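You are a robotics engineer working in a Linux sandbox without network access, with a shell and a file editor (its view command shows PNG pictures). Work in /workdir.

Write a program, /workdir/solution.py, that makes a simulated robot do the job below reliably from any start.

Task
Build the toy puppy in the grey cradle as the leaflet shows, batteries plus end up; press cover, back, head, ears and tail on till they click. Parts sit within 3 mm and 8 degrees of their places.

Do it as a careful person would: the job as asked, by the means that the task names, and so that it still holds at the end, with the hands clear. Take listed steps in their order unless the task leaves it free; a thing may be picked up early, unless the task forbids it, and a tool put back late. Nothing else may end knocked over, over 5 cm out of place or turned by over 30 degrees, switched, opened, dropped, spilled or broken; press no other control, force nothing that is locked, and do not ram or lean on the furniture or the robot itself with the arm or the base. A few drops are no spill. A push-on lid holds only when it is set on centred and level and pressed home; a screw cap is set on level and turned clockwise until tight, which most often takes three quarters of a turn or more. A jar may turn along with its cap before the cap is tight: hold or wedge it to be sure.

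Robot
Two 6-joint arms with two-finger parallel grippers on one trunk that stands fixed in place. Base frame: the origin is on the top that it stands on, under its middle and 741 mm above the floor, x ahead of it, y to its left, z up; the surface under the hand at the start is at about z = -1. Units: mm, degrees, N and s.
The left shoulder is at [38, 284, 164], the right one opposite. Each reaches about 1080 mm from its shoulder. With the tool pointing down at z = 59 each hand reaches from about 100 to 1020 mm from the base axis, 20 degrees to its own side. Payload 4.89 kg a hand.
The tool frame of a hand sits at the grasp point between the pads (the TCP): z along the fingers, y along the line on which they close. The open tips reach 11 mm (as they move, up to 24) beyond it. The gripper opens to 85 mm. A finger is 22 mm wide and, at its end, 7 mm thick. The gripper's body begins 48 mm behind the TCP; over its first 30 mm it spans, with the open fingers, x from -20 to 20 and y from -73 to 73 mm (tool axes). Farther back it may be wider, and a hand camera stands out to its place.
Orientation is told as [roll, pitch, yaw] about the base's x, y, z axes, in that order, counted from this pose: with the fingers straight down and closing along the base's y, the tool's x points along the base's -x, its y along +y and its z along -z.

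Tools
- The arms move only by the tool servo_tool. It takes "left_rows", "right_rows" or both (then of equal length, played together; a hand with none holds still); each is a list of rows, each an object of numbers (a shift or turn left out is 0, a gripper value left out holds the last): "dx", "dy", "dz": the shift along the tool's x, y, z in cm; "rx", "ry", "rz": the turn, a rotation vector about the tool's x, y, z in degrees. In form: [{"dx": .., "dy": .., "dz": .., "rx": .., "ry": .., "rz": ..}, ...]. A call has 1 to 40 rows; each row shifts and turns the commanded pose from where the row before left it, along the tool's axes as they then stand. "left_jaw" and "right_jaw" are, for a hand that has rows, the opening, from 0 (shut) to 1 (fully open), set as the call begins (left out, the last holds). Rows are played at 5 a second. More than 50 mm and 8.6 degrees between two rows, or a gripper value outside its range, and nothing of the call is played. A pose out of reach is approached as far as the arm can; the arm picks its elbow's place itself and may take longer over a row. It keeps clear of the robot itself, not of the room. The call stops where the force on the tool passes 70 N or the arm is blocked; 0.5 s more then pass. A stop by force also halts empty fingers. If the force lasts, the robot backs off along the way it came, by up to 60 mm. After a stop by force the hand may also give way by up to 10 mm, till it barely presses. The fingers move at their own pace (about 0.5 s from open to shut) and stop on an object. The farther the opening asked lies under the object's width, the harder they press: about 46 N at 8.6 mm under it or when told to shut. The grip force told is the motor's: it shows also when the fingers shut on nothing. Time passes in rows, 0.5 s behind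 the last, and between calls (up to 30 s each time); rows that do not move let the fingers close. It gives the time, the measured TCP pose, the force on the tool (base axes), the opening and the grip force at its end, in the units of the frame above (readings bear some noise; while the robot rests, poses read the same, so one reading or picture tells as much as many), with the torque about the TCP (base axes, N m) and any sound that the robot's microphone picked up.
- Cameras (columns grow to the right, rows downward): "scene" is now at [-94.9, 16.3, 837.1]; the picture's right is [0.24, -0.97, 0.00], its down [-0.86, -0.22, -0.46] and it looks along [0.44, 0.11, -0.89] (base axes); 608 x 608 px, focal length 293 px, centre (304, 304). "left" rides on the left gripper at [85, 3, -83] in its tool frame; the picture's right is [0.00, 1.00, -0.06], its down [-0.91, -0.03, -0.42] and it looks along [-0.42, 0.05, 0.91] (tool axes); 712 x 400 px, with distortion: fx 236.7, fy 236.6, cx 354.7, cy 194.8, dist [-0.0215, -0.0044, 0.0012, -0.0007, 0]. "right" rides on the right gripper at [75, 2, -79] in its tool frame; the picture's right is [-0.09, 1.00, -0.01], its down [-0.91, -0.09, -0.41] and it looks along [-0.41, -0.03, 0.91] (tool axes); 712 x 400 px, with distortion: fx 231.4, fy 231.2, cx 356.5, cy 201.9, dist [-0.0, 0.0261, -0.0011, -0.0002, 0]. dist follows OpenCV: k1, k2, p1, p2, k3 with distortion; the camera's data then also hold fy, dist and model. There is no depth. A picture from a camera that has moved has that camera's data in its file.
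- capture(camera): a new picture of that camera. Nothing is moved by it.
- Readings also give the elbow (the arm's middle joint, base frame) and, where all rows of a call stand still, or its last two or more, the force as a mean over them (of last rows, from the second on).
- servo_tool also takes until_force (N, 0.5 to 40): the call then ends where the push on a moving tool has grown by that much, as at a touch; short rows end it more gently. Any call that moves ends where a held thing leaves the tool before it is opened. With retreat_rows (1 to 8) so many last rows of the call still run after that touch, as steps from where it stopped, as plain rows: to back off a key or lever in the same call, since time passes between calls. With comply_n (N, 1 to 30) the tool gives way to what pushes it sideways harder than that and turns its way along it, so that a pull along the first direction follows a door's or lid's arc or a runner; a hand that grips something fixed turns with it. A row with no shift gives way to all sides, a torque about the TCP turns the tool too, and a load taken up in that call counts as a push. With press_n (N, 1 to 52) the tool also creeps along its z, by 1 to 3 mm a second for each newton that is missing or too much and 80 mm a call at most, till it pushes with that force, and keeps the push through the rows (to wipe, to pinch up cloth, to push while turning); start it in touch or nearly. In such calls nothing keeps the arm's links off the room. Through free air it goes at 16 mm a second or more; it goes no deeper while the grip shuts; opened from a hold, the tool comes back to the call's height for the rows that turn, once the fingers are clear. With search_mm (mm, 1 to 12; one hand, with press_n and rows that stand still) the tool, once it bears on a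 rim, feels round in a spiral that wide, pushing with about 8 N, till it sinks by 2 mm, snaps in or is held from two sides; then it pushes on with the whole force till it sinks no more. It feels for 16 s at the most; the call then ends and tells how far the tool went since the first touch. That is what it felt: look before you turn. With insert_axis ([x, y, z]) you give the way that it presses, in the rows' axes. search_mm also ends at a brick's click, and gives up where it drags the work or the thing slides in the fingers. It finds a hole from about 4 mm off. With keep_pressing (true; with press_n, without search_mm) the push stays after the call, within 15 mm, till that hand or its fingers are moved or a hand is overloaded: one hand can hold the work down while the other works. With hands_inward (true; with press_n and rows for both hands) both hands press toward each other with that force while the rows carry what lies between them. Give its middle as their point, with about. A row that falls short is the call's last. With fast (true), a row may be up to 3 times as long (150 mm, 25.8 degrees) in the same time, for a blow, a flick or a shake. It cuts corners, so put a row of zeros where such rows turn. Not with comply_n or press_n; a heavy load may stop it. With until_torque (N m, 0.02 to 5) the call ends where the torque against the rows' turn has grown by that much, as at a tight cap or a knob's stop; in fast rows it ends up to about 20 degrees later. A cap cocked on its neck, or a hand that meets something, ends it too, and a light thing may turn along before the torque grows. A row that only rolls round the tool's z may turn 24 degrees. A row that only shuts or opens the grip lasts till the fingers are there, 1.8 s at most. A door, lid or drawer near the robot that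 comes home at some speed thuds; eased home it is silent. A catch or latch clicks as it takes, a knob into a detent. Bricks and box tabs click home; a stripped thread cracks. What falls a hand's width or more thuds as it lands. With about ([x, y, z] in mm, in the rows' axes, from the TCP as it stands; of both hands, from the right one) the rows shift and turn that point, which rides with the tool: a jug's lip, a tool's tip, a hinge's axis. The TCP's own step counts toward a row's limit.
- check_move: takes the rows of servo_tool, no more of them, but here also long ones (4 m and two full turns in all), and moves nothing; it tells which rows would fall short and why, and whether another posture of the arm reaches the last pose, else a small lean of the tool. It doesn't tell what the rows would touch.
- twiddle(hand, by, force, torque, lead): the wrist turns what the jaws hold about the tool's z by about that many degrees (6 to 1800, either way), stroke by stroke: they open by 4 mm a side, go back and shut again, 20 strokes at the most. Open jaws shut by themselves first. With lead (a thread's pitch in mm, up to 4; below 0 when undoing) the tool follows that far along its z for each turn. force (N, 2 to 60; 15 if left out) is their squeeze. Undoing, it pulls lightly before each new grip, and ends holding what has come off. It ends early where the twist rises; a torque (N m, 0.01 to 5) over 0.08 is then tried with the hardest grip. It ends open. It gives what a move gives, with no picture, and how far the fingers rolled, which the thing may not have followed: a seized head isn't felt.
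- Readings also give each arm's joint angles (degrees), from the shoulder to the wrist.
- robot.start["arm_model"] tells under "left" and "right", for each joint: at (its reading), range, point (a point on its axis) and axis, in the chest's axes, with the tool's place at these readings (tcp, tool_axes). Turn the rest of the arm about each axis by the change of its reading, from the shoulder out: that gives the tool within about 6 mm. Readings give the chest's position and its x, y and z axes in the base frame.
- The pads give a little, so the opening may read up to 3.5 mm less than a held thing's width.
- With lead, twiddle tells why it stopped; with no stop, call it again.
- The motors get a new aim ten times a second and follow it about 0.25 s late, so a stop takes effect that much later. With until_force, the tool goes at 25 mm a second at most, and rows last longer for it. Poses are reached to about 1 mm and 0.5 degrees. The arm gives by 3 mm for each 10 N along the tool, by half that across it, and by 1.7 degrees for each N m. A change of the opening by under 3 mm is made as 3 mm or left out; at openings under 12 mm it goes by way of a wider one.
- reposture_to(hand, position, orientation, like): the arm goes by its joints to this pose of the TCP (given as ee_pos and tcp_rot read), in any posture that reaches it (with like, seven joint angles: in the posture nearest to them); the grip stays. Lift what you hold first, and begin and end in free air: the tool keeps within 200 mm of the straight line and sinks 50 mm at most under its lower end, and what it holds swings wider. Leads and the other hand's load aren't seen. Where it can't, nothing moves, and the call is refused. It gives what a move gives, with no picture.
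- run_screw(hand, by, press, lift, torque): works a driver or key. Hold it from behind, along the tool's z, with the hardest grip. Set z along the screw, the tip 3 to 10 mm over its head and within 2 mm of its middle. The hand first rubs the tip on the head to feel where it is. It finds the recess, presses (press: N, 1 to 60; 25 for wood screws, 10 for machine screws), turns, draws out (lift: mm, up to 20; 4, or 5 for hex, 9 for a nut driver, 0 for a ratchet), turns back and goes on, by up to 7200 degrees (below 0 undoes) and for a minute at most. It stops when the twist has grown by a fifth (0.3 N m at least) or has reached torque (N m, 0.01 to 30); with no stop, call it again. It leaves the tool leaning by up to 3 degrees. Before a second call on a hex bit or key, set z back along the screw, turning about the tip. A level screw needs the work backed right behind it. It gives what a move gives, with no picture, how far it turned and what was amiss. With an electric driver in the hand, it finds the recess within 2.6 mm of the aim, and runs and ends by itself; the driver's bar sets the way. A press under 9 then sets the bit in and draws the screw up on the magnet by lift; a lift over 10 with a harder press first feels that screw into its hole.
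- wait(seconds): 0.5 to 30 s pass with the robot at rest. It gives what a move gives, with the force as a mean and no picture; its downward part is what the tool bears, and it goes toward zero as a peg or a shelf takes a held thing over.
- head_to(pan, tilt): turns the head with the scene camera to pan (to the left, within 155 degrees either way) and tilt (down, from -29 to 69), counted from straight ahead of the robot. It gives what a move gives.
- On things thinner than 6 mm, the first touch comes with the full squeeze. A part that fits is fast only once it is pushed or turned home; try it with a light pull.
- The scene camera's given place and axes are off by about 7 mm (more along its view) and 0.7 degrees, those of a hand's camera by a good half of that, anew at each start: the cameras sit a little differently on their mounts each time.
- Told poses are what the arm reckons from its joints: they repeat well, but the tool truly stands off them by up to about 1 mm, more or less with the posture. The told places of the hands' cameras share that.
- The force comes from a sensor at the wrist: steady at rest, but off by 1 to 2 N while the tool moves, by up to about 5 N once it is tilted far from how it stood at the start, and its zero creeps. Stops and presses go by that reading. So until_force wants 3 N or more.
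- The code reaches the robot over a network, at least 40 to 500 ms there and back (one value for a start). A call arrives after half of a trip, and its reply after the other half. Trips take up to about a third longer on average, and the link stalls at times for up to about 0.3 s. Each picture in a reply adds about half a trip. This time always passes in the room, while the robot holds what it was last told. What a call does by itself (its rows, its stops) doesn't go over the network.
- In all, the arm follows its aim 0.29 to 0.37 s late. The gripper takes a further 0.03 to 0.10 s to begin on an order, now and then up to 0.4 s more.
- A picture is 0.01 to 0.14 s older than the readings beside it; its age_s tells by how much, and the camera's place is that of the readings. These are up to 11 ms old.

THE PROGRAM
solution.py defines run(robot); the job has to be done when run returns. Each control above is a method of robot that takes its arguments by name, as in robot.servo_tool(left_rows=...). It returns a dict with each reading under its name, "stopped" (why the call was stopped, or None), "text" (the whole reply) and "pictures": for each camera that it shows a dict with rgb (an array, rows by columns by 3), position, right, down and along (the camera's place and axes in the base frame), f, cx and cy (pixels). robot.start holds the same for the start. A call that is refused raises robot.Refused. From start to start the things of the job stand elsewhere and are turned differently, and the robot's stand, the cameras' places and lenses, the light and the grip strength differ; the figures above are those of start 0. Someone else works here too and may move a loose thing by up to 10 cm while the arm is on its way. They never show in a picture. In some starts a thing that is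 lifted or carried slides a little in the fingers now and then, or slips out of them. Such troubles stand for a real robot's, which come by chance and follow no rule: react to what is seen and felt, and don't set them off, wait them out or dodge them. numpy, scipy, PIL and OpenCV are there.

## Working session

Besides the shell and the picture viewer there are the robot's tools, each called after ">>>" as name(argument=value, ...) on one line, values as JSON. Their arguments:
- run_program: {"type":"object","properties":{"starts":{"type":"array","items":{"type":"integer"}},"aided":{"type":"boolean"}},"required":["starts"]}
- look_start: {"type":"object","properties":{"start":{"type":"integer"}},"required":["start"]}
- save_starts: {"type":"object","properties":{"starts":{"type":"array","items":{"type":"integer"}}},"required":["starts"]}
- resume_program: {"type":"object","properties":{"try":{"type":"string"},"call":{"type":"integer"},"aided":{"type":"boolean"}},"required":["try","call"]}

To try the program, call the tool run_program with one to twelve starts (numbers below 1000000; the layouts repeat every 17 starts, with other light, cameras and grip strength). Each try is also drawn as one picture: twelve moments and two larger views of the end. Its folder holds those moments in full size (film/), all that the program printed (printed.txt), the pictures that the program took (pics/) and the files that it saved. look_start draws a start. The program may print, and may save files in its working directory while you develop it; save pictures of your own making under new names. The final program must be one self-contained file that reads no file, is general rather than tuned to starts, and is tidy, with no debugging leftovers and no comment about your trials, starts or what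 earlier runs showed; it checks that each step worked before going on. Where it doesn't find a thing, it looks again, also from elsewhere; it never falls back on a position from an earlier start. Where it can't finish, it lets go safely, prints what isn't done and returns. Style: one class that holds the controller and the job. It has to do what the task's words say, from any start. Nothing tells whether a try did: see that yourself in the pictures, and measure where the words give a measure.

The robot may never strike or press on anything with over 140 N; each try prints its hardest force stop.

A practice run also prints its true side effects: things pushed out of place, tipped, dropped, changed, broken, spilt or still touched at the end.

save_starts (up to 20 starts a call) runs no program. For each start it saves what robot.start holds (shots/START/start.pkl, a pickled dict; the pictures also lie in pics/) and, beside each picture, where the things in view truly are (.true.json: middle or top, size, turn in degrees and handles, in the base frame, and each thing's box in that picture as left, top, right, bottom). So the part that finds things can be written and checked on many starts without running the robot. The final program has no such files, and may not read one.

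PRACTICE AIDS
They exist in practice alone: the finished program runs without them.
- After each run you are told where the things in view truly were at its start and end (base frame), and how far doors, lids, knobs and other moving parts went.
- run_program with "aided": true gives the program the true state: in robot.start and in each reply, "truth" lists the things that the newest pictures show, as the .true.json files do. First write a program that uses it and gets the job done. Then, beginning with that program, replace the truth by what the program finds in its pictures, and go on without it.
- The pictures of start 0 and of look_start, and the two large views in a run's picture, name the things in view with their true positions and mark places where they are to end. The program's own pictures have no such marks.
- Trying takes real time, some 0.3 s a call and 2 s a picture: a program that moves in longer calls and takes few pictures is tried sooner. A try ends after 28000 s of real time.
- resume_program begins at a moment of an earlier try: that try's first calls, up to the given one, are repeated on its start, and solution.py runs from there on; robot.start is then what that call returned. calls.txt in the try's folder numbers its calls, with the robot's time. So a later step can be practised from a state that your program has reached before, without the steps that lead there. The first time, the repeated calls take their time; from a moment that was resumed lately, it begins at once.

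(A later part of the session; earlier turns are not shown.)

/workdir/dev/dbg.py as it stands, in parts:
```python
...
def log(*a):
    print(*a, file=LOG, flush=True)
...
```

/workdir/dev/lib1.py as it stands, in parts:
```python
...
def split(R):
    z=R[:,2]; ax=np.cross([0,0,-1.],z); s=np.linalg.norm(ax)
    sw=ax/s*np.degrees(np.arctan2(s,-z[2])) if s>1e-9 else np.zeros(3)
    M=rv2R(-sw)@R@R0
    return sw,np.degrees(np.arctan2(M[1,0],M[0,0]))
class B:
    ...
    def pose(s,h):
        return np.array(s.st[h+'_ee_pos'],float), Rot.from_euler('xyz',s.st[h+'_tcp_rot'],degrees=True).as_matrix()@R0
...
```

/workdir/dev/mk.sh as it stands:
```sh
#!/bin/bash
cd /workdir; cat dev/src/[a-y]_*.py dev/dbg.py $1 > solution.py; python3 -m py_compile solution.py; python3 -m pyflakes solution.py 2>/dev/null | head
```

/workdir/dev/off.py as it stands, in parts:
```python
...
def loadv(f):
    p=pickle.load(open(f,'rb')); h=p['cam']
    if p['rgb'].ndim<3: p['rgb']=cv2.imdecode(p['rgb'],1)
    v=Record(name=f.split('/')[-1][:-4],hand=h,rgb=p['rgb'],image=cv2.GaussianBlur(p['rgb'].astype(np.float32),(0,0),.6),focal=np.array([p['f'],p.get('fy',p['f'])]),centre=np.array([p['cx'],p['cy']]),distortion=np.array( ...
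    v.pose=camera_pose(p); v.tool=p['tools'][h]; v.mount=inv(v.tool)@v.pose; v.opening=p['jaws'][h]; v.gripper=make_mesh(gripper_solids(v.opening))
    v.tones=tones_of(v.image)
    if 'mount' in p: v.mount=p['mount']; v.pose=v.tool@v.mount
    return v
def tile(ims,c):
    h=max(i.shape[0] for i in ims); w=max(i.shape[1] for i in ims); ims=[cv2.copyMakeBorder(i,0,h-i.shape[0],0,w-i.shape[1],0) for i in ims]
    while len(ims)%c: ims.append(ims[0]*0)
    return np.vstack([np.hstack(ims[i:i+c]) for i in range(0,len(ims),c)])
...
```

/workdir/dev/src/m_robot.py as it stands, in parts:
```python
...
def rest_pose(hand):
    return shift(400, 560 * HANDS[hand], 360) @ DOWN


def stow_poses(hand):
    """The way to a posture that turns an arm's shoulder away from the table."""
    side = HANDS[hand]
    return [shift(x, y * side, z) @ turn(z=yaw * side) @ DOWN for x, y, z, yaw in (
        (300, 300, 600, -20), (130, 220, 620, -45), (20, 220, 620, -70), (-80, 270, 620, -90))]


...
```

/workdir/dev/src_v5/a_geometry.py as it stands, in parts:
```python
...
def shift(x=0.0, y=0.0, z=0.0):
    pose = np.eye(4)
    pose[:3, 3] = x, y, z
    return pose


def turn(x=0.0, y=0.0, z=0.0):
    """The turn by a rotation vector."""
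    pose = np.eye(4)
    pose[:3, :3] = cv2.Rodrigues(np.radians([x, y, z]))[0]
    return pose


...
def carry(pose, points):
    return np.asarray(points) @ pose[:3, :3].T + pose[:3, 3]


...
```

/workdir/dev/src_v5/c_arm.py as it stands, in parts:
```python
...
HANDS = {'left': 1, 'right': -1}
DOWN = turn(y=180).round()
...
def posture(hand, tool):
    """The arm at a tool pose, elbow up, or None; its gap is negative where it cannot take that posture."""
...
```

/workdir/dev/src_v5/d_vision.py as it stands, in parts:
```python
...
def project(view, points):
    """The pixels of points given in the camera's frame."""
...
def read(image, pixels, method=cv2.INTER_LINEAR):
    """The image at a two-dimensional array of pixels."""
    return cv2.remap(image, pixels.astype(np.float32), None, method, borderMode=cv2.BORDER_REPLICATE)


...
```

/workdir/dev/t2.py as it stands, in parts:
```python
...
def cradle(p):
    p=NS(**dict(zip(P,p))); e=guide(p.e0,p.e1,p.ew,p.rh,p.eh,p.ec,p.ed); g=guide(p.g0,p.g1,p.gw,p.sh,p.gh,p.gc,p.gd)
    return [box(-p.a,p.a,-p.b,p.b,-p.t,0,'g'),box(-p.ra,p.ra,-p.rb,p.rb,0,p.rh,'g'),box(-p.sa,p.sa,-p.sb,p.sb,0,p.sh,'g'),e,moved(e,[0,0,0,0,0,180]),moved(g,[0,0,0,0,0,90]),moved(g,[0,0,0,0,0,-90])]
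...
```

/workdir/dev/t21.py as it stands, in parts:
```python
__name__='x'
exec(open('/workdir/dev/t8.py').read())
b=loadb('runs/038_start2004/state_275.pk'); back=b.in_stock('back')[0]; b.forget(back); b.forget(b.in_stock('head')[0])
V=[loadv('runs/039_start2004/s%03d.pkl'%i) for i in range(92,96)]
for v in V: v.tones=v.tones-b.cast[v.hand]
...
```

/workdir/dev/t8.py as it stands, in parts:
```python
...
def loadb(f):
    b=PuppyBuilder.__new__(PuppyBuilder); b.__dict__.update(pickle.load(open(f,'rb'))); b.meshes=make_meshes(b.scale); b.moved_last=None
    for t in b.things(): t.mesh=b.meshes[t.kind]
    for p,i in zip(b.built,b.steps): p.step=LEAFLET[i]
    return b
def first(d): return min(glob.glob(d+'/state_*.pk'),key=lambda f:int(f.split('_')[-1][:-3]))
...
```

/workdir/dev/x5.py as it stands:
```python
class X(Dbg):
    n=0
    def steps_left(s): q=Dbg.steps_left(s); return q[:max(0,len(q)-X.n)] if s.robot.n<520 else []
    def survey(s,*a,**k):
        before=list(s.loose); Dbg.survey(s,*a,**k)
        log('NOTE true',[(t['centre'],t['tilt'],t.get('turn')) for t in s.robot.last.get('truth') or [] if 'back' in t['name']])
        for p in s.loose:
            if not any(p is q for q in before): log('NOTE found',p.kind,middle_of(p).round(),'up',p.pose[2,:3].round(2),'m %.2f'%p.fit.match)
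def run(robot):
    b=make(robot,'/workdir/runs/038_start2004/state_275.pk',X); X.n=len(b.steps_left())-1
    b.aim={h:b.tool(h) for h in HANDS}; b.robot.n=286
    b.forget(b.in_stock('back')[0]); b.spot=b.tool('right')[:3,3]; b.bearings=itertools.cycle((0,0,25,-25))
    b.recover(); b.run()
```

```bash
cd /workdir && sed -e 's/s.robot.n<520/s.robot.n<1110/; s/b.robot.n=286/b.robot.n=1083/; s/b.spot=b.tool(.right.)\[:3,3\]/b.spot=b.tool("left")[:3,3]/' dev/x5.py > dev/x6.py && tail -5 dev/x6.py && bash dev/mk.sh dev/x6.py
```

```text
def run(robot):
    b=make(robot,'/workdir/runs/038_start2004/state_275.pk',X); X.n=len(b.steps_left())-1
    b.aim={h:b.tool(h) for h in HANDS}; b.robot.n=1083
    b.forget(b.in_stock('back')[0]); b.spot=b.tool("left")[:3,3]; b.bearings=itertools.cycle((0,0,25,-25))
    b.recover(); b.run()
```

>>> resume_program(try="037_start2004", call=1083, aided=true)

```text
start 2004: the program ran to its end; ended at 4721 s after 40 calls; force stops 0; side effects: none; picture: runs/040_start2004/film.png
truly, at the start (base frame, mm): belly shell middle [226.0, -414.0, 19.0], turned 89.0 degrees; tested gearbox middle [300.0, -454.0, 38.0], turned 11.0 degrees; green battery middle [393.0, 280.0, 24.0], turned -43.0 degrees; green battery middle [365.0, 213.0, 24.0], turned 143.0 degrees; left leg middle [272.0, 280.0, 37.0], turned -179.0 degrees; left leg middle [280.0, 209.0, 37.0], turned 118.0 degrees; right leg middle [176.0, 190.0, 37.0], turned -135.0 degrees; red collar middle [374.0, 79.0, 3.0], turned -125.0 degrees; battery cover middle [360.0, 138.0, 8.0], turned 57.0 degrees; back shell middle [389.0, -386.0, 41.0], turned 81.0 degrees; puppy head middle [317.0, -309.0, 25.0], turned 158.0 degrees; puppy tail middle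 [301.0, 121.0, 22.0], turned -178.0 degrees; puppy leaflet middle [582.0, -182.0, 119.0], turned -84.0 degrees
truly, at the end (base frame, mm): belly shell middle [287.0, -124.0, 63.0], turned -89.0 degrees; tested gearbox middle [287.0, -107.0, 87.0], turned -179.0 degrees; left leg middle [252.0, -69.0, 41.0], turned -89.0 degrees; left leg middle [253.0, -174.0, 41.0], turned -89.0 degrees; right leg middle [323.0, -172.0, 41.0], turned -89.0 degrees; right leg middle [322.0, -68.0, 41.0], turned -89.0 degrees; red collar middle [375.0, 79.0, 3.0], turned -125.0 degrees; battery cover middle [288.0, -187.0, 91.0], turned -89.0 degrees; back shell middle [371.0, 375.0, 80.0], turned 0.0 degrees; puppy head middle [309.0, -307.0, 25.0], turned 154.0 degrees; brown ear middle [138.0, 128.0, 13.0], turned 121.0 degrees; brown ear middle [212.0, 119.0, 13.0], turned 129.0 degrees; puppy tail middle [301.0, 121.0, 22.0], turned -178.0 degrees; body tray middle [308.0, -408.0, 1.0], turned -91.0 degrees
The puppy is built.
```

```bash
cd /workdir && grep -v "^   look" runs/040_start2004/log.txt | cut -c1-330 | tail -42
```

```text
   #1084 t4580 l 15 [400. 560. 360.] lean [0. 0.] yaw 0.0 err [ 0.  -0.4  0.4] F [1.23 0.3  1.13] w 74.8    
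SURVEY [366. 214. 213.] ['back']
   #1085 t4585 l 19 [379.5 178.  215.9] lean [12.2  4.4] yaw 110.0 err [ 0.3 -0.5  0.3] F [ 0.67 -0.09  0.2 ] w 74.8    
   #1087 t4590 l 19 [422.5 214.5 211.5] lean [ 0. 15.] yaw 0.0 err [0.4 0.5 0.4] F [0.32 0.9  1.33] w 74.8    
   #1089 t4594 l 9 [327.9 221.2 215.9] lean [ -2.3 -12.8] yaw -10.0 err [ 0.3  0.4 -0.1] F [ 1.53 -1.43  0.08] w 74.8    
   #1091 t4599 l 19 [385.6 248.2 215.9] lean [-11.3   6.5] yaw -120.0 err [-0.7  0.   0.6] F [ 0.62 -0.16  1.75] w 74.8    
   cand back [([315.0, 337.0, 32.0], -1.0, 2.42), ([317.0, 336.0, 37.0], -1.0, 1.2), ([316.0, 293.0, 29.0], -1.0, 1.14)]
SURVEYED [] [('tai', 2.13), ('col', 2.06)]
NOTE true [([314.0, 338.0, 32.0], 175, None)]
NOTE found back [315. 337.  32.] up [ 0.09  0.   -1.  ] m 2.42
STATE work back 1092
PLAN #1092 t4599 cpu15 back [315.3 333.7  74.3] [-124.4 -124.9   -5.6] left cost 5.2 [67.9  0.  24.4] lean [  0.  149.9] yaw 0.0  w 58.2 open 76.2
   #1093 t4616 l 10 [315.  403.5 131.1] lean [-25.   -0.2] yaw -89.8 err [ 0.1 -0.5 -0.2] F [ 0.55 -0.2   1.91] w 74.8    
   fit back s096 x [-0.3  1.   0.   0.   0.   0. ] m 2.21 
   #1095 t4617 l 1 [314.6 404.5 126.9] lean [-25.   -0.2] yaw -89.7 err [0.1 0.3 0.5] F [ 0.9 -0.5  2.3] w 74.8    
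   #1096 t4621 l 15 [314.6 404.5  56.1] lean [-25.   -0.2] yaw -89.7 err [0.4 0.2 0.4] F [ 1.4 -1.3  2.9] w 74.8 {'until_force': 5}   
   fit back s097 x [-0.7  0.2  0.   0.   0.  -0.4] m 2.04 
   #1098 t4623 l 4 [315.  404.7  56.5] lean [-25.1  -0.2] yaw -89.7 err [0.  0.1 0.1] F [ 0.94 -0.79  3.  ] w 58.5    
   #1099 t4625 l 3 [315.  404.8  68.6] lean [-25.   -0.2] yaw -89.7 err [-0.3 -0.1 -0.6] F [ 0.7 -0.7  1.2] w 58.5 {'until_force': 20}   
   #1100 t4627 l 6 [314.7 404.7 123. ] lean [-24.9  -0.2] yaw -89.7 err [ 0.  -0.2  0.4] F [ 0.5 -0.7  1.2] w 58.5    
   #1102 t4635 r 26 [396.  289.  239.3] lean [22.5 39. ] yaw 150.0 err [-0.4  0.2 -0.5] F [ 0.48 -0.6  -1.17] w 76.0    
TRACK back first 0.55 best 0.77  stereo 0.55 0.72 [ 8.  -0.  -0.8] [-0.4  0.2  0.4]
   #1104 t4644 r 26 [ 400. -560.  360.] lean [0. 0.] yaw 0.0 err [-0.8 -0.3  0.9] F [ 0.13 -1.47  0.6 ] w 76.0    
   #1105 t4651 l 29 [426.7 375.2 191. ] lean [-0.2 59.7] yaw 0.9 err [ 0.3 -0.8 -0.3] F [-1.7  3.5  0.6] w 58.5    
   #1107 t4659 r 25 [390.7 241.8 274. ] lean [ 43.5 -11.6] yaw 75.0 err [ 2.   0.1 -2.1] F [ 0.15 -2.01 -0.59] w 76.0    
TRACK back first 0.39 best 0.67  stereo 0.36 0.50 [4.7 0.5 3.7] [ 0.5 -0.5 -0.4]
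   #1109 t4664 l 9 [432.2 374.5 150.6] lean [ 0.5 60.2] yaw 0.2 err [-0.5 -0.   0.8] F [-1.8  3.2  1.2] w 58.5 {'until_force': 5}   
   #1110 t4667 l 105 [431.7 374.5  -5.1] lean [ 0.1 60.2] yaw 0.5 err [  0.4   0.7 145.3] F [-2.7  2.9  2.5] w 58.5 {'until_force': 4} NOT stopped in row 10 (left hand): FORCE; the commanded pose now lies on the row's line, as far along as the tool got 
   #1111 t4669 l 1 [431.7 374.5 140.2] lean [ 0.1 60.2] yaw 0.5 err [ 0.4  0.7 -0.1] F [-2.42  3.35  1.96] w 70.4    
   #1112 t4671 l 8 [432.1 375.2 210.1] lean [ 0.  60.3] yaw 0.5 err [-0.3  0.  -0.3] F [-2.3  3.3  1.5] w 70.4    
   #1113 t4672 l 1 [431.8 375.2 209.8] lean [ 0.2 60.2] yaw 0.4 err [ 0.   0.  -0.1] F [-2.19  3.41  1.56] w 76.3    
SURVEY [405. 375.  82.] ['back']
   #1114 t4678 r 25 [ 400. -560.  360.] lean [0. 0.] yaw 0.0 err [ 0.4 -0.3 -0.3] F [ 0.22 -1.12  0.58] w 76.0    
   #1115 t4684 l 22 [418.1 338.9 215.9] lean [12.2  4.4] yaw 110.0 err [0.2 0.4 0.5] F [0.84 0.35 0.44] w 76.3    
   #1117 t4689 l 19 [461.1 375.5 211.5] lean [ 0. 15.] yaw 0.0 err [-0.2 -0.5  0.7] F [0.18 0.57 1.32] w 76.3    
   #1119 t4692 l 9 [366.5 382.2 215.9] lean [ -2.3 -12.8] yaw -10.0 err [-0.1 -0.2 -0.3] F [ 1.13 -1.57  0.39] w 76.3    
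   #1121 t4697 l 19 [424.2 409.1 215.9] lean [-11.3   6.5] yaw -120.0 err [ 0.5 -0.   0. ] F [ 0.6  -0.29  1.58] w 76.3    
   cand back [([372.0, 375.0, 80.0], 0.0, 2.1), ([372.0, 375.0, 80.0], 0.0, 1.68), ([404.0, 375.0, 81.0], 0.0, 0.94)]
SURVEYED [] []
NOTE true [([371.0, 375.0, 80.0], 90, None)]
NOTE found back [372. 375.  80.] up [1. 0. 0.] m 2.10
   #1123 t4721 l 20 [400. 560. 360.] lean [0. 0.] yaw 0.0 err [ 0.4 -0.2  1.2] F [ 0.56 -0.36  0.84] w 76.3    
```

```bash
cd /workdir && cat > dev/x7.py <<'P'
def run(robot):
    print(robot.start['text'][:1300])
P
bash dev/mk.sh dev/x7.py
```

```text
(no output)
```

>>> resume_program(try="037_start2004", call=1075)

```text
start 2004: the program ran to its end; ended at 4551 s after 0 calls; force stops 0; side effects: none; picture: runs/041_start2004/film.png
truly, at the start (base frame, mm): belly shell middle [226.0, -414.0, 19.0], turned 89.0 degrees; tested gearbox middle [300.0, -454.0, 38.0], turned 11.0 degrees; green battery middle [393.0, 280.0, 24.0], turned -43.0 degrees; green battery middle [365.0, 213.0, 24.0], turned 143.0 degrees; left leg middle [272.0, 280.0, 37.0], turned -179.0 degrees; left leg middle [280.0, 209.0, 37.0], turned 118.0 degrees; right leg middle [176.0, 190.0, 37.0], turned -135.0 degrees; red collar middle [374.0, 79.0, 3.0], turned -125.0 degrees; battery cover middle [360.0, 138.0, 8.0], turned 57.0 degrees; back shell middle [389.0, -386.0, 41.0], turned 81.0 degrees; puppy head middle [317.0, -309.0, 25.0], turned 158.0 degrees; puppy tail middle [301.0, 121.0, 22.0], turned -178.0 degrees; puppy leaflet middle [582.0, -182.0, 119.0], turned -84.0 degrees
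truly, at the end (base frame, mm): belly shell middle [287.0, -124.0, 63.0], turned -89.0 degrees; tested gearbox middle [287.0, -107.0, 87.0], turned -179.0 degrees; left leg middle [252.0, -69.0, 41.0], turned -89.0 degrees; left leg middle [253.0, -174.0, 41.0], turned -89.0 degrees; right leg middle [323.0, -172.0, 41.0], turned -89.0 degrees; right leg middle [322.0, -68.0, 41.0], turned -89.0 degrees; red collar middle [374.0, 79.0, 3.0], turned -125.0 degrees; battery cover middle [288.0, -187.0, 91.0], turned -89.0 degrees; back shell middle [393.0, -385.0, 28.0], turned 67.0 degrees; puppy head middle [309.0, -307.0, 25.0], turned 154.0 degrees; brown ear middle [212.0, 119.0, 13.0], turned 129.0 degrees; puppy tail middle [301.0, 121.0, 22.0], turned -178.0 degrees; limb tray middle [275.0, 179.0, 1.0], turned -99.0 degrees; puppy leaflet middle [582.0, -182.0, 119.0], turned -84.0 degrees
time: 4551.2
left_ee_pos: [340.2, 169.8, 82.9]
left_tcp_rot: [-0.1, 0.1, 0.0]
left_contact_force: [1.1, -0.1, 1.0]
left_wrist_torque: [0.05, 0.16, 0.03]
left_grip_width: 0.0
left_grasp_force: 31.2
left_joint angles: [20.8, -5.4, 0.0, 137.4, 131.9, 89.9, 20.9]
left_elbow: [20.1, 428.0, 587.0]
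right_ee_pos: [-79.5, -270.8, 622.1]
right_tcp_rot: [0.3, 0.0, 89.9]
right_contact_force: [0.3, -0.1, 0.6]
right_wrist_torque: [0.03, 0.04, -0.01]
right_grip_width: 76.0
right_grasp_force: 0.2
right_joint angles: [91.6, -25.1, 0.0, 61.6, 36.5, 89.7, 1.7]
right_elbow: [58.3, -600.2, 548.9]
left joints allow a turn about the tool's z of: [190.0, -150.0]
chest position: [0.0, -0.0, 163.8]
chest axes: [[1.0, 0.0, 0.0], [0.0, 1.0, 0.0], [0.0, 0.0, 1.0]]
head pan, tilt: [-13.5, 59.8]
```

>>> resume_program(try="037_start2004", call=1125)

```text
start 2004: the program ran to its end; ended at 4705 s after 0 calls; force stops 0; side effects: pp back is still touched; picture: runs/042_start2004/film.png
truly, at the start (base frame, mm): belly shell middle [226.0, -414.0, 19.0], turned 89.0 degrees; tested gearbox middle [300.0, -454.0, 38.0], turned 11.0 degrees; green battery middle [393.0, 280.0, 24.0], turned -43.0 degrees; green battery middle [365.0, 213.0, 24.0], turned 143.0 degrees; left leg middle [272.0, 280.0, 37.0], turned -179.0 degrees; left leg middle [280.0, 209.0, 37.0], turned 118.0 degrees; right leg middle [176.0, 190.0, 37.0], turned -135.0 degrees; red collar middle [374.0, 79.0, 3.0], turned -125.0 degrees; battery cover middle [360.0, 138.0, 8.0], turned 57.0 degrees; back shell middle [389.0, -386.0, 41.0], turned 81.0 degrees; puppy head middle [317.0, -309.0, 25.0], turned 158.0 degrees; puppy tail middle [301.0, 121.0, 22.0], turned -178.0 degrees; puppy leaflet middle [582.0, -182.0, 119.0], turned -84.0 degrees
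truly, at the end (base frame, mm): belly shell middle [287.0, -124.0, 63.0], turned -89.0 degrees; tested gearbox middle [287.0, -107.0, 87.0], turned -179.0 degrees; left leg middle [252.0, -69.0, 41.0], turned -89.0 degrees; left leg middle [253.0, -174.0, 41.0], turned -89.0 degrees; right leg middle [323.0, -172.0, 41.0], turned -89.0 degrees; right leg middle [322.0, -68.0, 41.0], turned -89.0 degrees; red collar middle [375.0, 79.0, 3.0], turned -125.0 degrees; battery cover middle [288.0, -187.0, 91.0], turned -89.0 degrees; back shell middle [426.0, 417.0, 161.0], turned 180.0 degrees; puppy head middle [309.0, -307.0, 25.0], turned 154.0 degrees; brown ear middle [138.0, 128.0, 13.0], turned 121.0 degrees; brown ear middle [212.0, 119.0, 13.0], turned 129.0 degrees; puppy tail middle [301.0, 121.0, 22.0], turned -178.0 degrees; limb tray middle [275.0, 179.0, 1.0], turned -99.0 degrees; body tray middle [308.0, -408.0, 1.0], turned -91.0 degrees
time: 4704.6
left_ee_pos: [497.1, 417.1, 172.2]
left_tcp_rot: [0.6, 58.8, 0.3]
left_contact_force: [-1.7, 3.5, 1.1]
left_wrist_torque: [-0.24, -0.36, 0.52]
left_grip_width: 58.5
left_grasp_force: 38.3
left_joint angles: [-11.6, 30.3, 0.0, 81.9, 54.0, 100.3, -5.9]
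left_elbow: [272.1, 456.0, 531.0]
right_ee_pos: [400.3, -557.9, 359.9]
right_tcp_rot: [0.0, 0.3, 0.5]
right_contact_force: [0.0, -0.7, 0.5]
right_wrist_torque: [0.11, -0.02, -0.01]
right_grip_width: 76.0
right_grasp_force: 0.2
right_joint angles: [-43.3, -20.2, 0.0, 104.4, 84.0, 90.2, -43.8]
right_elbow: [-41.7, -314.2, 562.9]
left joints allow a turn about the tool's z of: [170.0, -180.0]
the left wrist leant on something, up to 163 N
chest position: [0.0, -0.0, 163.8]
chest axes: [[1.0, -0.0001, 0.0001], [0.0001, 1.0, 0.0], [-0.0001, 0.0, 1.0]]
head pan, tilt: [-13.5, 59.8]
stops so far: 1
stopped in row 18 (left hand): the arm was blocked (hand on something outside); the commanded pose is now the measured one
```

```bash
cd /workdir && grep -l "leant\|blocked" runs/*/log.txt runs/*/printed.txt 2>/dev/null; grep -H "leant\|blocked" runs/*/log.txt | cut -c1-260 | head -20; echo; echo "other stops:"; grep -h " NOT " runs/02[3-9]_*/log.txt runs/03*/log.txt | grep -v "FORCE\|press_n" | cut -c1-220 | head; python3 - <<'P'
import cv2
im=cv2.imread('/workdir/runs/042_start2004/film.png'); cv2.imwrite('/tmp/a.jpg',im[-400:])
P
ls runs/042_start2004/film
```

```text
runs/017_start12/log.txt
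runs/019_start16/log.txt
runs/023_start38/log.txt
runs/042_start2004/printed.txt
runs/017_start12/log.txt:   #53 t164 l 16 [308.2  93.  140. ] lean [-11.8   0.8] yaw 86.0 err [-1.3 -0.7  2.3] F [-0.1 -0.3 -1. ] w 54.0    {'the left upper arm leant on something, up to 11 N': ''}
runs/019_start16/log.txt:   #53 t130 l 3 [233.6 416.6 245.4] lean [-2.4 11.9] yaw -168.7 err [0.2 0.3 0. ] F [-0.3  0.  -1.8] w 48.4    {'the left upper arm leant on something, up to 8 N': ''}
runs/023_start38/log.txt:   #122 t376 r 8 [ 454.4 -233.1   78.1] lean [ 63.2 100.4] yaw -33.0 err [ 1.   0.2 14.4] F [-0.4 -1.2  1.6] w 38.8 {'until_force': 5} NOT stopped in row 8 (right hand): the arm was blocked (hand on something outside); the commanded po
runs/023_start38/log.txt:   #123 t378 r 17 [ 455.4 -232.9   68.5] lean [54.3 86.9] yaw -32.6 err [ 0.8  0.4 22.9] F [-0.1 -1.4  1.8] w 38.8 {'until_force': 4} NOT stopped in row 9 (right hand): the arm was blocked (hand on something outside); the commanded pos
runs/023_start38/log.txt:   #124 t379 r 1 [ 456.2 -232.5   91.4] lean [54.1 86.7] yaw -32.6 err [ 0.   0.2 -1.1] F [-0.23 -1.24  2.08] w 51.2    {'the right wrist leant on something, up to 31 N': '', 'hardest press of base, trunk or arm so far': '76 N', 'stops
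runs/023_start38/log.txt:   #125 t383 r 12 [ 456.2 -232.3  200.3] lean [54.  86.5] yaw -32.6 err [-0.6  0.2 -1. ] F [ 0.1 -1.1  1.7] w 51.2    {'the right wrist leant on something, up to 11 N': '', 'hardest press of base, trunk or arm so far': '76 N', 'stops s

other stops:
   #122 t376 r 8 [ 454.4 -233.1   78.1] lean [ 63.2 100.4] yaw -33.0 err [ 1.   0.2 14.4] F [-0.4 -1.2  1.6] w 38.8 {'until_force': 5} NOT stopped in row 8 (right hand): the arm was blocked (hand on something outside); t
   #123 t378 r 17 [ 455.4 -232.9   68.5] lean [54.3 86.9] yaw -32.6 err [ 0.8  0.4 22.9] F [-0.1 -1.4  1.8] w 38.8 {'until_force': 4} NOT stopped in row 9 (right hand): the arm was blocked (hand on something outside); th
   #70 t239 l 6 [ 239.7 -273.    87.3] lean [ -2.7 -38.7] yaw -170.2 err [0.7 0.5 0.4] F [ 0.7 -1.2 -1.6] w 63.6  NOT stopped in row 6 (left hand): the held thing left the tool; the commanded pose is now the measured one
   #129 t477 l 20 [291.5 139.9 201.7] lean [13.  -1.1] yaw 85.0 err [  0.9  19.9 -28.8] F [-2.  -2.1  2.9] w 74.5  NOT stopped in row 5 (left hand): the held thing left the tool; the commanded pose is now the measured on
   #692 t2720 r 4 [ 441.7 -151.2   26.4] lean [32.3 20.3] yaw 121.4 err [-0.4  0.1  0.7] F [ 1.46 -1.54  4.33] w 17.1  NOT stopped in row 1 (right hand): the force on the tool passed its limit at 70 N (the readings are f
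00_4575s.png
01_4575s.png
02_4575s.png
03_4575s.png
04_4575s.png
05_4575s.png
06_4705s.png
07_4705s.png
08_4705s.png
09_4705s.png
10_4705s.png
11_4705s.png
```

View /tmp/a.jpg

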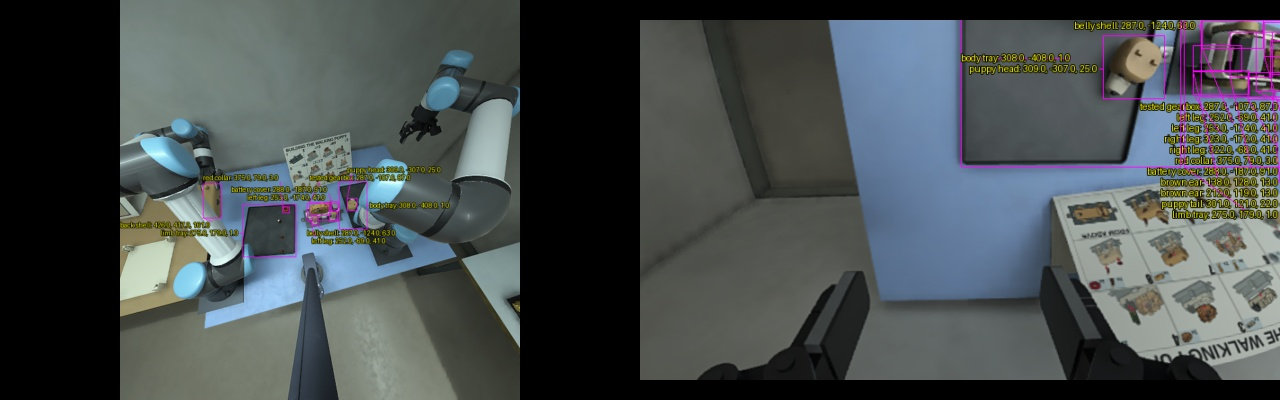

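```bash
cd /workdir && cat > dev/t22.py <<'P'
__name__='x'
exec(open('/workdir/dev/t8.py').read())
L={}
for d in sorted(glob.glob('/workdir/runs/02[57]_*')+glob.glob('/workdir/runs/034_*')): L[int(d.split('start')[-1])%17]=d
ims=[]
xs=np.arange(900,399,-5.); ys=np.arange(800,-801,-5.)
for k,d in sorted(L.items()):
    b=loadb(first(d)); P=np.stack(np.broadcast_arrays(xs[:,None],ys[None],b.table),-1); im=np.zeros(P.shape,np.uint8)
    for i in (0,1):
        v=loadv(d+'/s%03d.pkl'%i); U=project(v,carry(inv(v.pose),P)).astype(np.float32); m=(P[...,1]*HANDS[v.hand]>=0)
        im[m]=cv2.remap(v.rgb[...,::-1],U[...,0],U[...,1],1)[m]
    for x in (700,800): im[int((900-x)/5),::4]=(0,0,255)
    cv2.putText(im,'%d'%k,(3,14),0,.5,(0,255,255),1); ims.append(im)
    print(k,b.cradle.pose[:2,3].round(),b.furniture[b.furniture[:,2]<b.table+10].mean(0)[:2].round(),end='; ')
cv2.imwrite('/tmp/a.jpg',tile(ims,4))
P
python3 dev/t22.py
```

```text
0 [304.  79.] [543.  27.]; 1 [332.  65.] [567.  51.]; 2 [322.  23.] [534. -27.]; 3 [334. 110.] [528.  60.]; 4 [310. -84.] [534.  33.]; 5 [273.  57.] [528.  33.]; 6 [ 310. -135.] [ 543. -120.]; 7 [292. 126.] [528. 228.]; 8 [326. -84.] [ 519. -201.]; 9 [300.  26.] [516. -93.]; 10 [311. -82.] [ 531. -144.]; 11 [311.  -7.] [513.  84.]; 12 [306.  64.] [534. 138.]; 13 [335.  17.] [546. -54.]; 14 [309. -74.] [ 549. -141.]; 15 [ 287. -124.] [ 492. -198.]; 16 [291. 123.] [498.  33.]; 
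```

View /tmp/a.jpg

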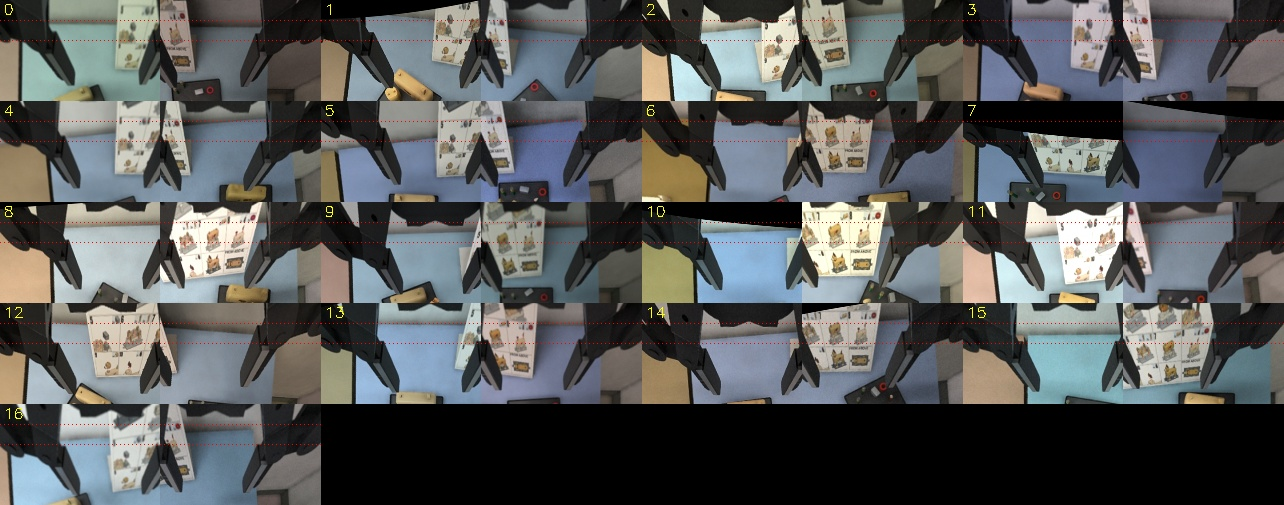

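```bash
cd /workdir && cat > dev/t23.py <<'P'
exec(open('/workdir/dev/off.py').read())
import re
def ext(h,T):
    a=posture(h,T); B=a.body; return (B[:,0]+B[:,3]).max(),(HANDS[h]*B[:,1]+B[:,3]).max(),(B[:,0]-B[:,3]).min()
print('hit',ext('left',shift(497.1,417.1,172.2)@turn(z=.3)@turn(y=58.8)@turn(x=.6)@DOWN),'rest',ext('left',rest_pose('left')),'stow',ext('left',stow_poses('left')[-1]),'start',ext('left',shift(560,210,350)@DOWN))
for d in sorted(sum([glob.glob('/workdir/runs/%s_*'%r) for r in sys.argv[1:]],[])):
    R=[]
    for l in open(d+'/log.txt'):
        m=re.match(r'\s+#(\d+) t\d+ ([lr]) \d+ \[(.*?)\] lean \[(.*?)\] yaw (\S+)',l)
        if m:
            h='left' if m[2]=='l' else 'right'; T=shift(*map(float,m[3].split()))@turn(*map(float,m[4].split()),0)@turn(z=float(m[5]))@DOWN
            if posture(h,T): R.append((*ext(h,T),HANDS[h]))
    R=np.array(R); print(d[-12:],'x',np.sort(R[:,0])[[-1,-3,-8]].round(),'yl',R[R[:,3]>0,1].max().round(),'yr',R[R[:,3]<0,1].max().round(),'back',R[:,2].min().round())
P
python3 dev/t23.py 027 034 036
```

```text
hit (np.float64(780.0972326266898), np.float64(601.2995449681073), np.float64(-10.0)) rest (np.float64(476.0), np.float64(655.0), np.float64(-111.61627136122713)) stow (np.float64(132.08523349953987), np.float64(675.6603852998315), np.float64(-175.0)) start (np.float64(636.0), np.float64(490.0), np.float64(-30.342800622761935))
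027_start110 x [709. 670. 548.] yl 670.0 yr 655.0 back -315.0
027_start111 x [686. 684. 652.] yl 655.0 yr 676.0 back -329.0
027_start112 x [605. 605. 594.] yl 715.0 yr 1016.0 back -382.0
027_start113 x [696. 668. 541.] yl 679.0 yr 863.0 back -304.0
027_start114 x [697. 671. 588.] yl 655.0 yr 682.0 back -392.0
027_start115 x [720. 686. 619.] yl 660.0 yr 676.0 back -341.0
027_start116 x [685. 648. 569.] yl 655.0 yr 722.0 back -351.0
027_start117 x [674. 644. 582.] yl 655.0 yr 655.0 back -317.0
027_start118 x [732. 672. 518.] yl 802.0 yr 655.0 back -333.0
027_start119 x [692. 667. 589.] yl 677.0 yr 655.0 back -393.0
027_start120 x [717. 715. 644.] yl 655.0 yr 655.0 back -346.0
027_start126 x [666. 664. 631.] yl 1015.0 yr 668.0 back -341.0
034_start129 x [693. 684. 655.] yl 655.0 yr 1013.0 back -351.0
034_start130 x [696. 686. 635.] yl 655.0 yr 655.0 back -302.0
034_start131 x [697. 692. 633.] yl 655.0 yr 676.0 back -394.0
034_start132 x [722. 720. 630.] yl 685.0 yr 676.0 back -341.0
034_start133 x [702. 684. 593.] yl 655.0 yr 722.0 back -390.0
034_start134 x [691. 648. 590.] yl 678.0 yr 655.0 back -376.0
034_start135 x [678. 648. 512.] yl 808.0 yr 655.0 back -316.0
034_start136 x [693. 681. 589.] yl 678.0 yr 655.0 back -393.0
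034_start137 x [716. 713. 630.] yl 655.0 yr 655.0 back -356.0
034_start138 x [706. 693. 621.] yl 744.0 yr 676.0 back -336.0
036_start140 x [694. 667. 634.] yl 676.0 yr 751.0 back -379.0
036_start141 x [676. 647. 567.] yl 749.0 yr 655.0 back -395.0
036_start142 x [793. 747. 747.] yl 680.0 yr 705.0 back -375.0
036_start143 x [669. 666. 637.] yl 900.0 yr 711.0 back -397.0
036_start144 x [718. 718. 703.] yl 655.0 yr 655.0 back -362.0
036_start145 x [685. 673. 622.] yl 676.0 yr 676.0 back -331.0
```

```bash
cd /workdir && python3 - <<'P'
import sys; sys.argv=['x']
exec(open('/workdir/dev/t23.py').read())
for d in ('027_start112','027_start126','034_start129','036_start143','027_start113'):
    last=''
    for l in open('runs/'+d+'/log.txt'):
        if l[0]!=' ': last=l[:70].strip()
        m=re.match(r'\s+#(\d+) t\d+ ([lr]) \d+ \[(.*?)\] lean \[(.*?)\] yaw (\S+)',l)
        if m:
            h='left' if m[2]=='l' else 'right'; T=shift(*map(float,m[3].split()))@turn(*map(float,m[4].split()),0)@turn(z=float(m[5]))@DOWN
            if posture(h,T) and ext(h,T)[1]>850:
                B=posture(h,T).body; print(d,l[:75],B[(HANDS[h]*B[:,1]+B[:,3]).argmax()].round(),last); break
ims=[cv2.resize(cv2.imread('runs/037_start%d/pics/000_scene.png'%s),(430,430),interpolation=cv2.INTER_AREA) for s in (2001,2003,2004,2005,2009,2010)]
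cv2.imwrite('/tmp/a.jpg',tile(ims,3))
P
```

```text
hit (np.float64(780.0972326266898), np.float64(601.2995449681073), np.float64(-10.0)) rest (np.float64(476.0), np.float64(655.0), np.float64(-111.61627136122713)) stow (np.float64(132.08523349953987), np.float64(675.6603852998315), np.float64(-175.0)) start (np.float64(636.0), np.float64(490.0), np.float64(-30.342800622761935))
027_start112    #1 t1 r 3 [ 208. -921.  350.] lean [0. 0.] yaw 0.0 err [-0.3 -0.1 -0.2]  [ 208. -971.  400.   45.] 
027_start126    #1 t1 l 2 [207.  920.3 350. ] lean [0. 0.] yaw 0.0 err [0.2 0.  0.1] F [ [207. 970. 400.  45.] 
034_start129    #1 t1 r 3 [ 206.9 -918.2  350. ] lean [0.  0.1] yaw -0.1 err [-0.1  0.5  [ 207. -968.  400.   45.] 
036_start143    #1 t1 l 3 [164.4 804.8 350. ] lean [0. 0.] yaw 0.0 err [ 0.3 -0.2  0.5]  [164. 855. 400.  45.] NOTE SET ['gearbox', 'cover', 'left leg', 'tail', 'head']
027_start113    #1 t1 r 1 [ 328.8 -768.3  350. ] lean [0. 0.] yaw 0.0 err [ 0.3  0.5 -0. [ 329. -818.  400.   45.] 
```

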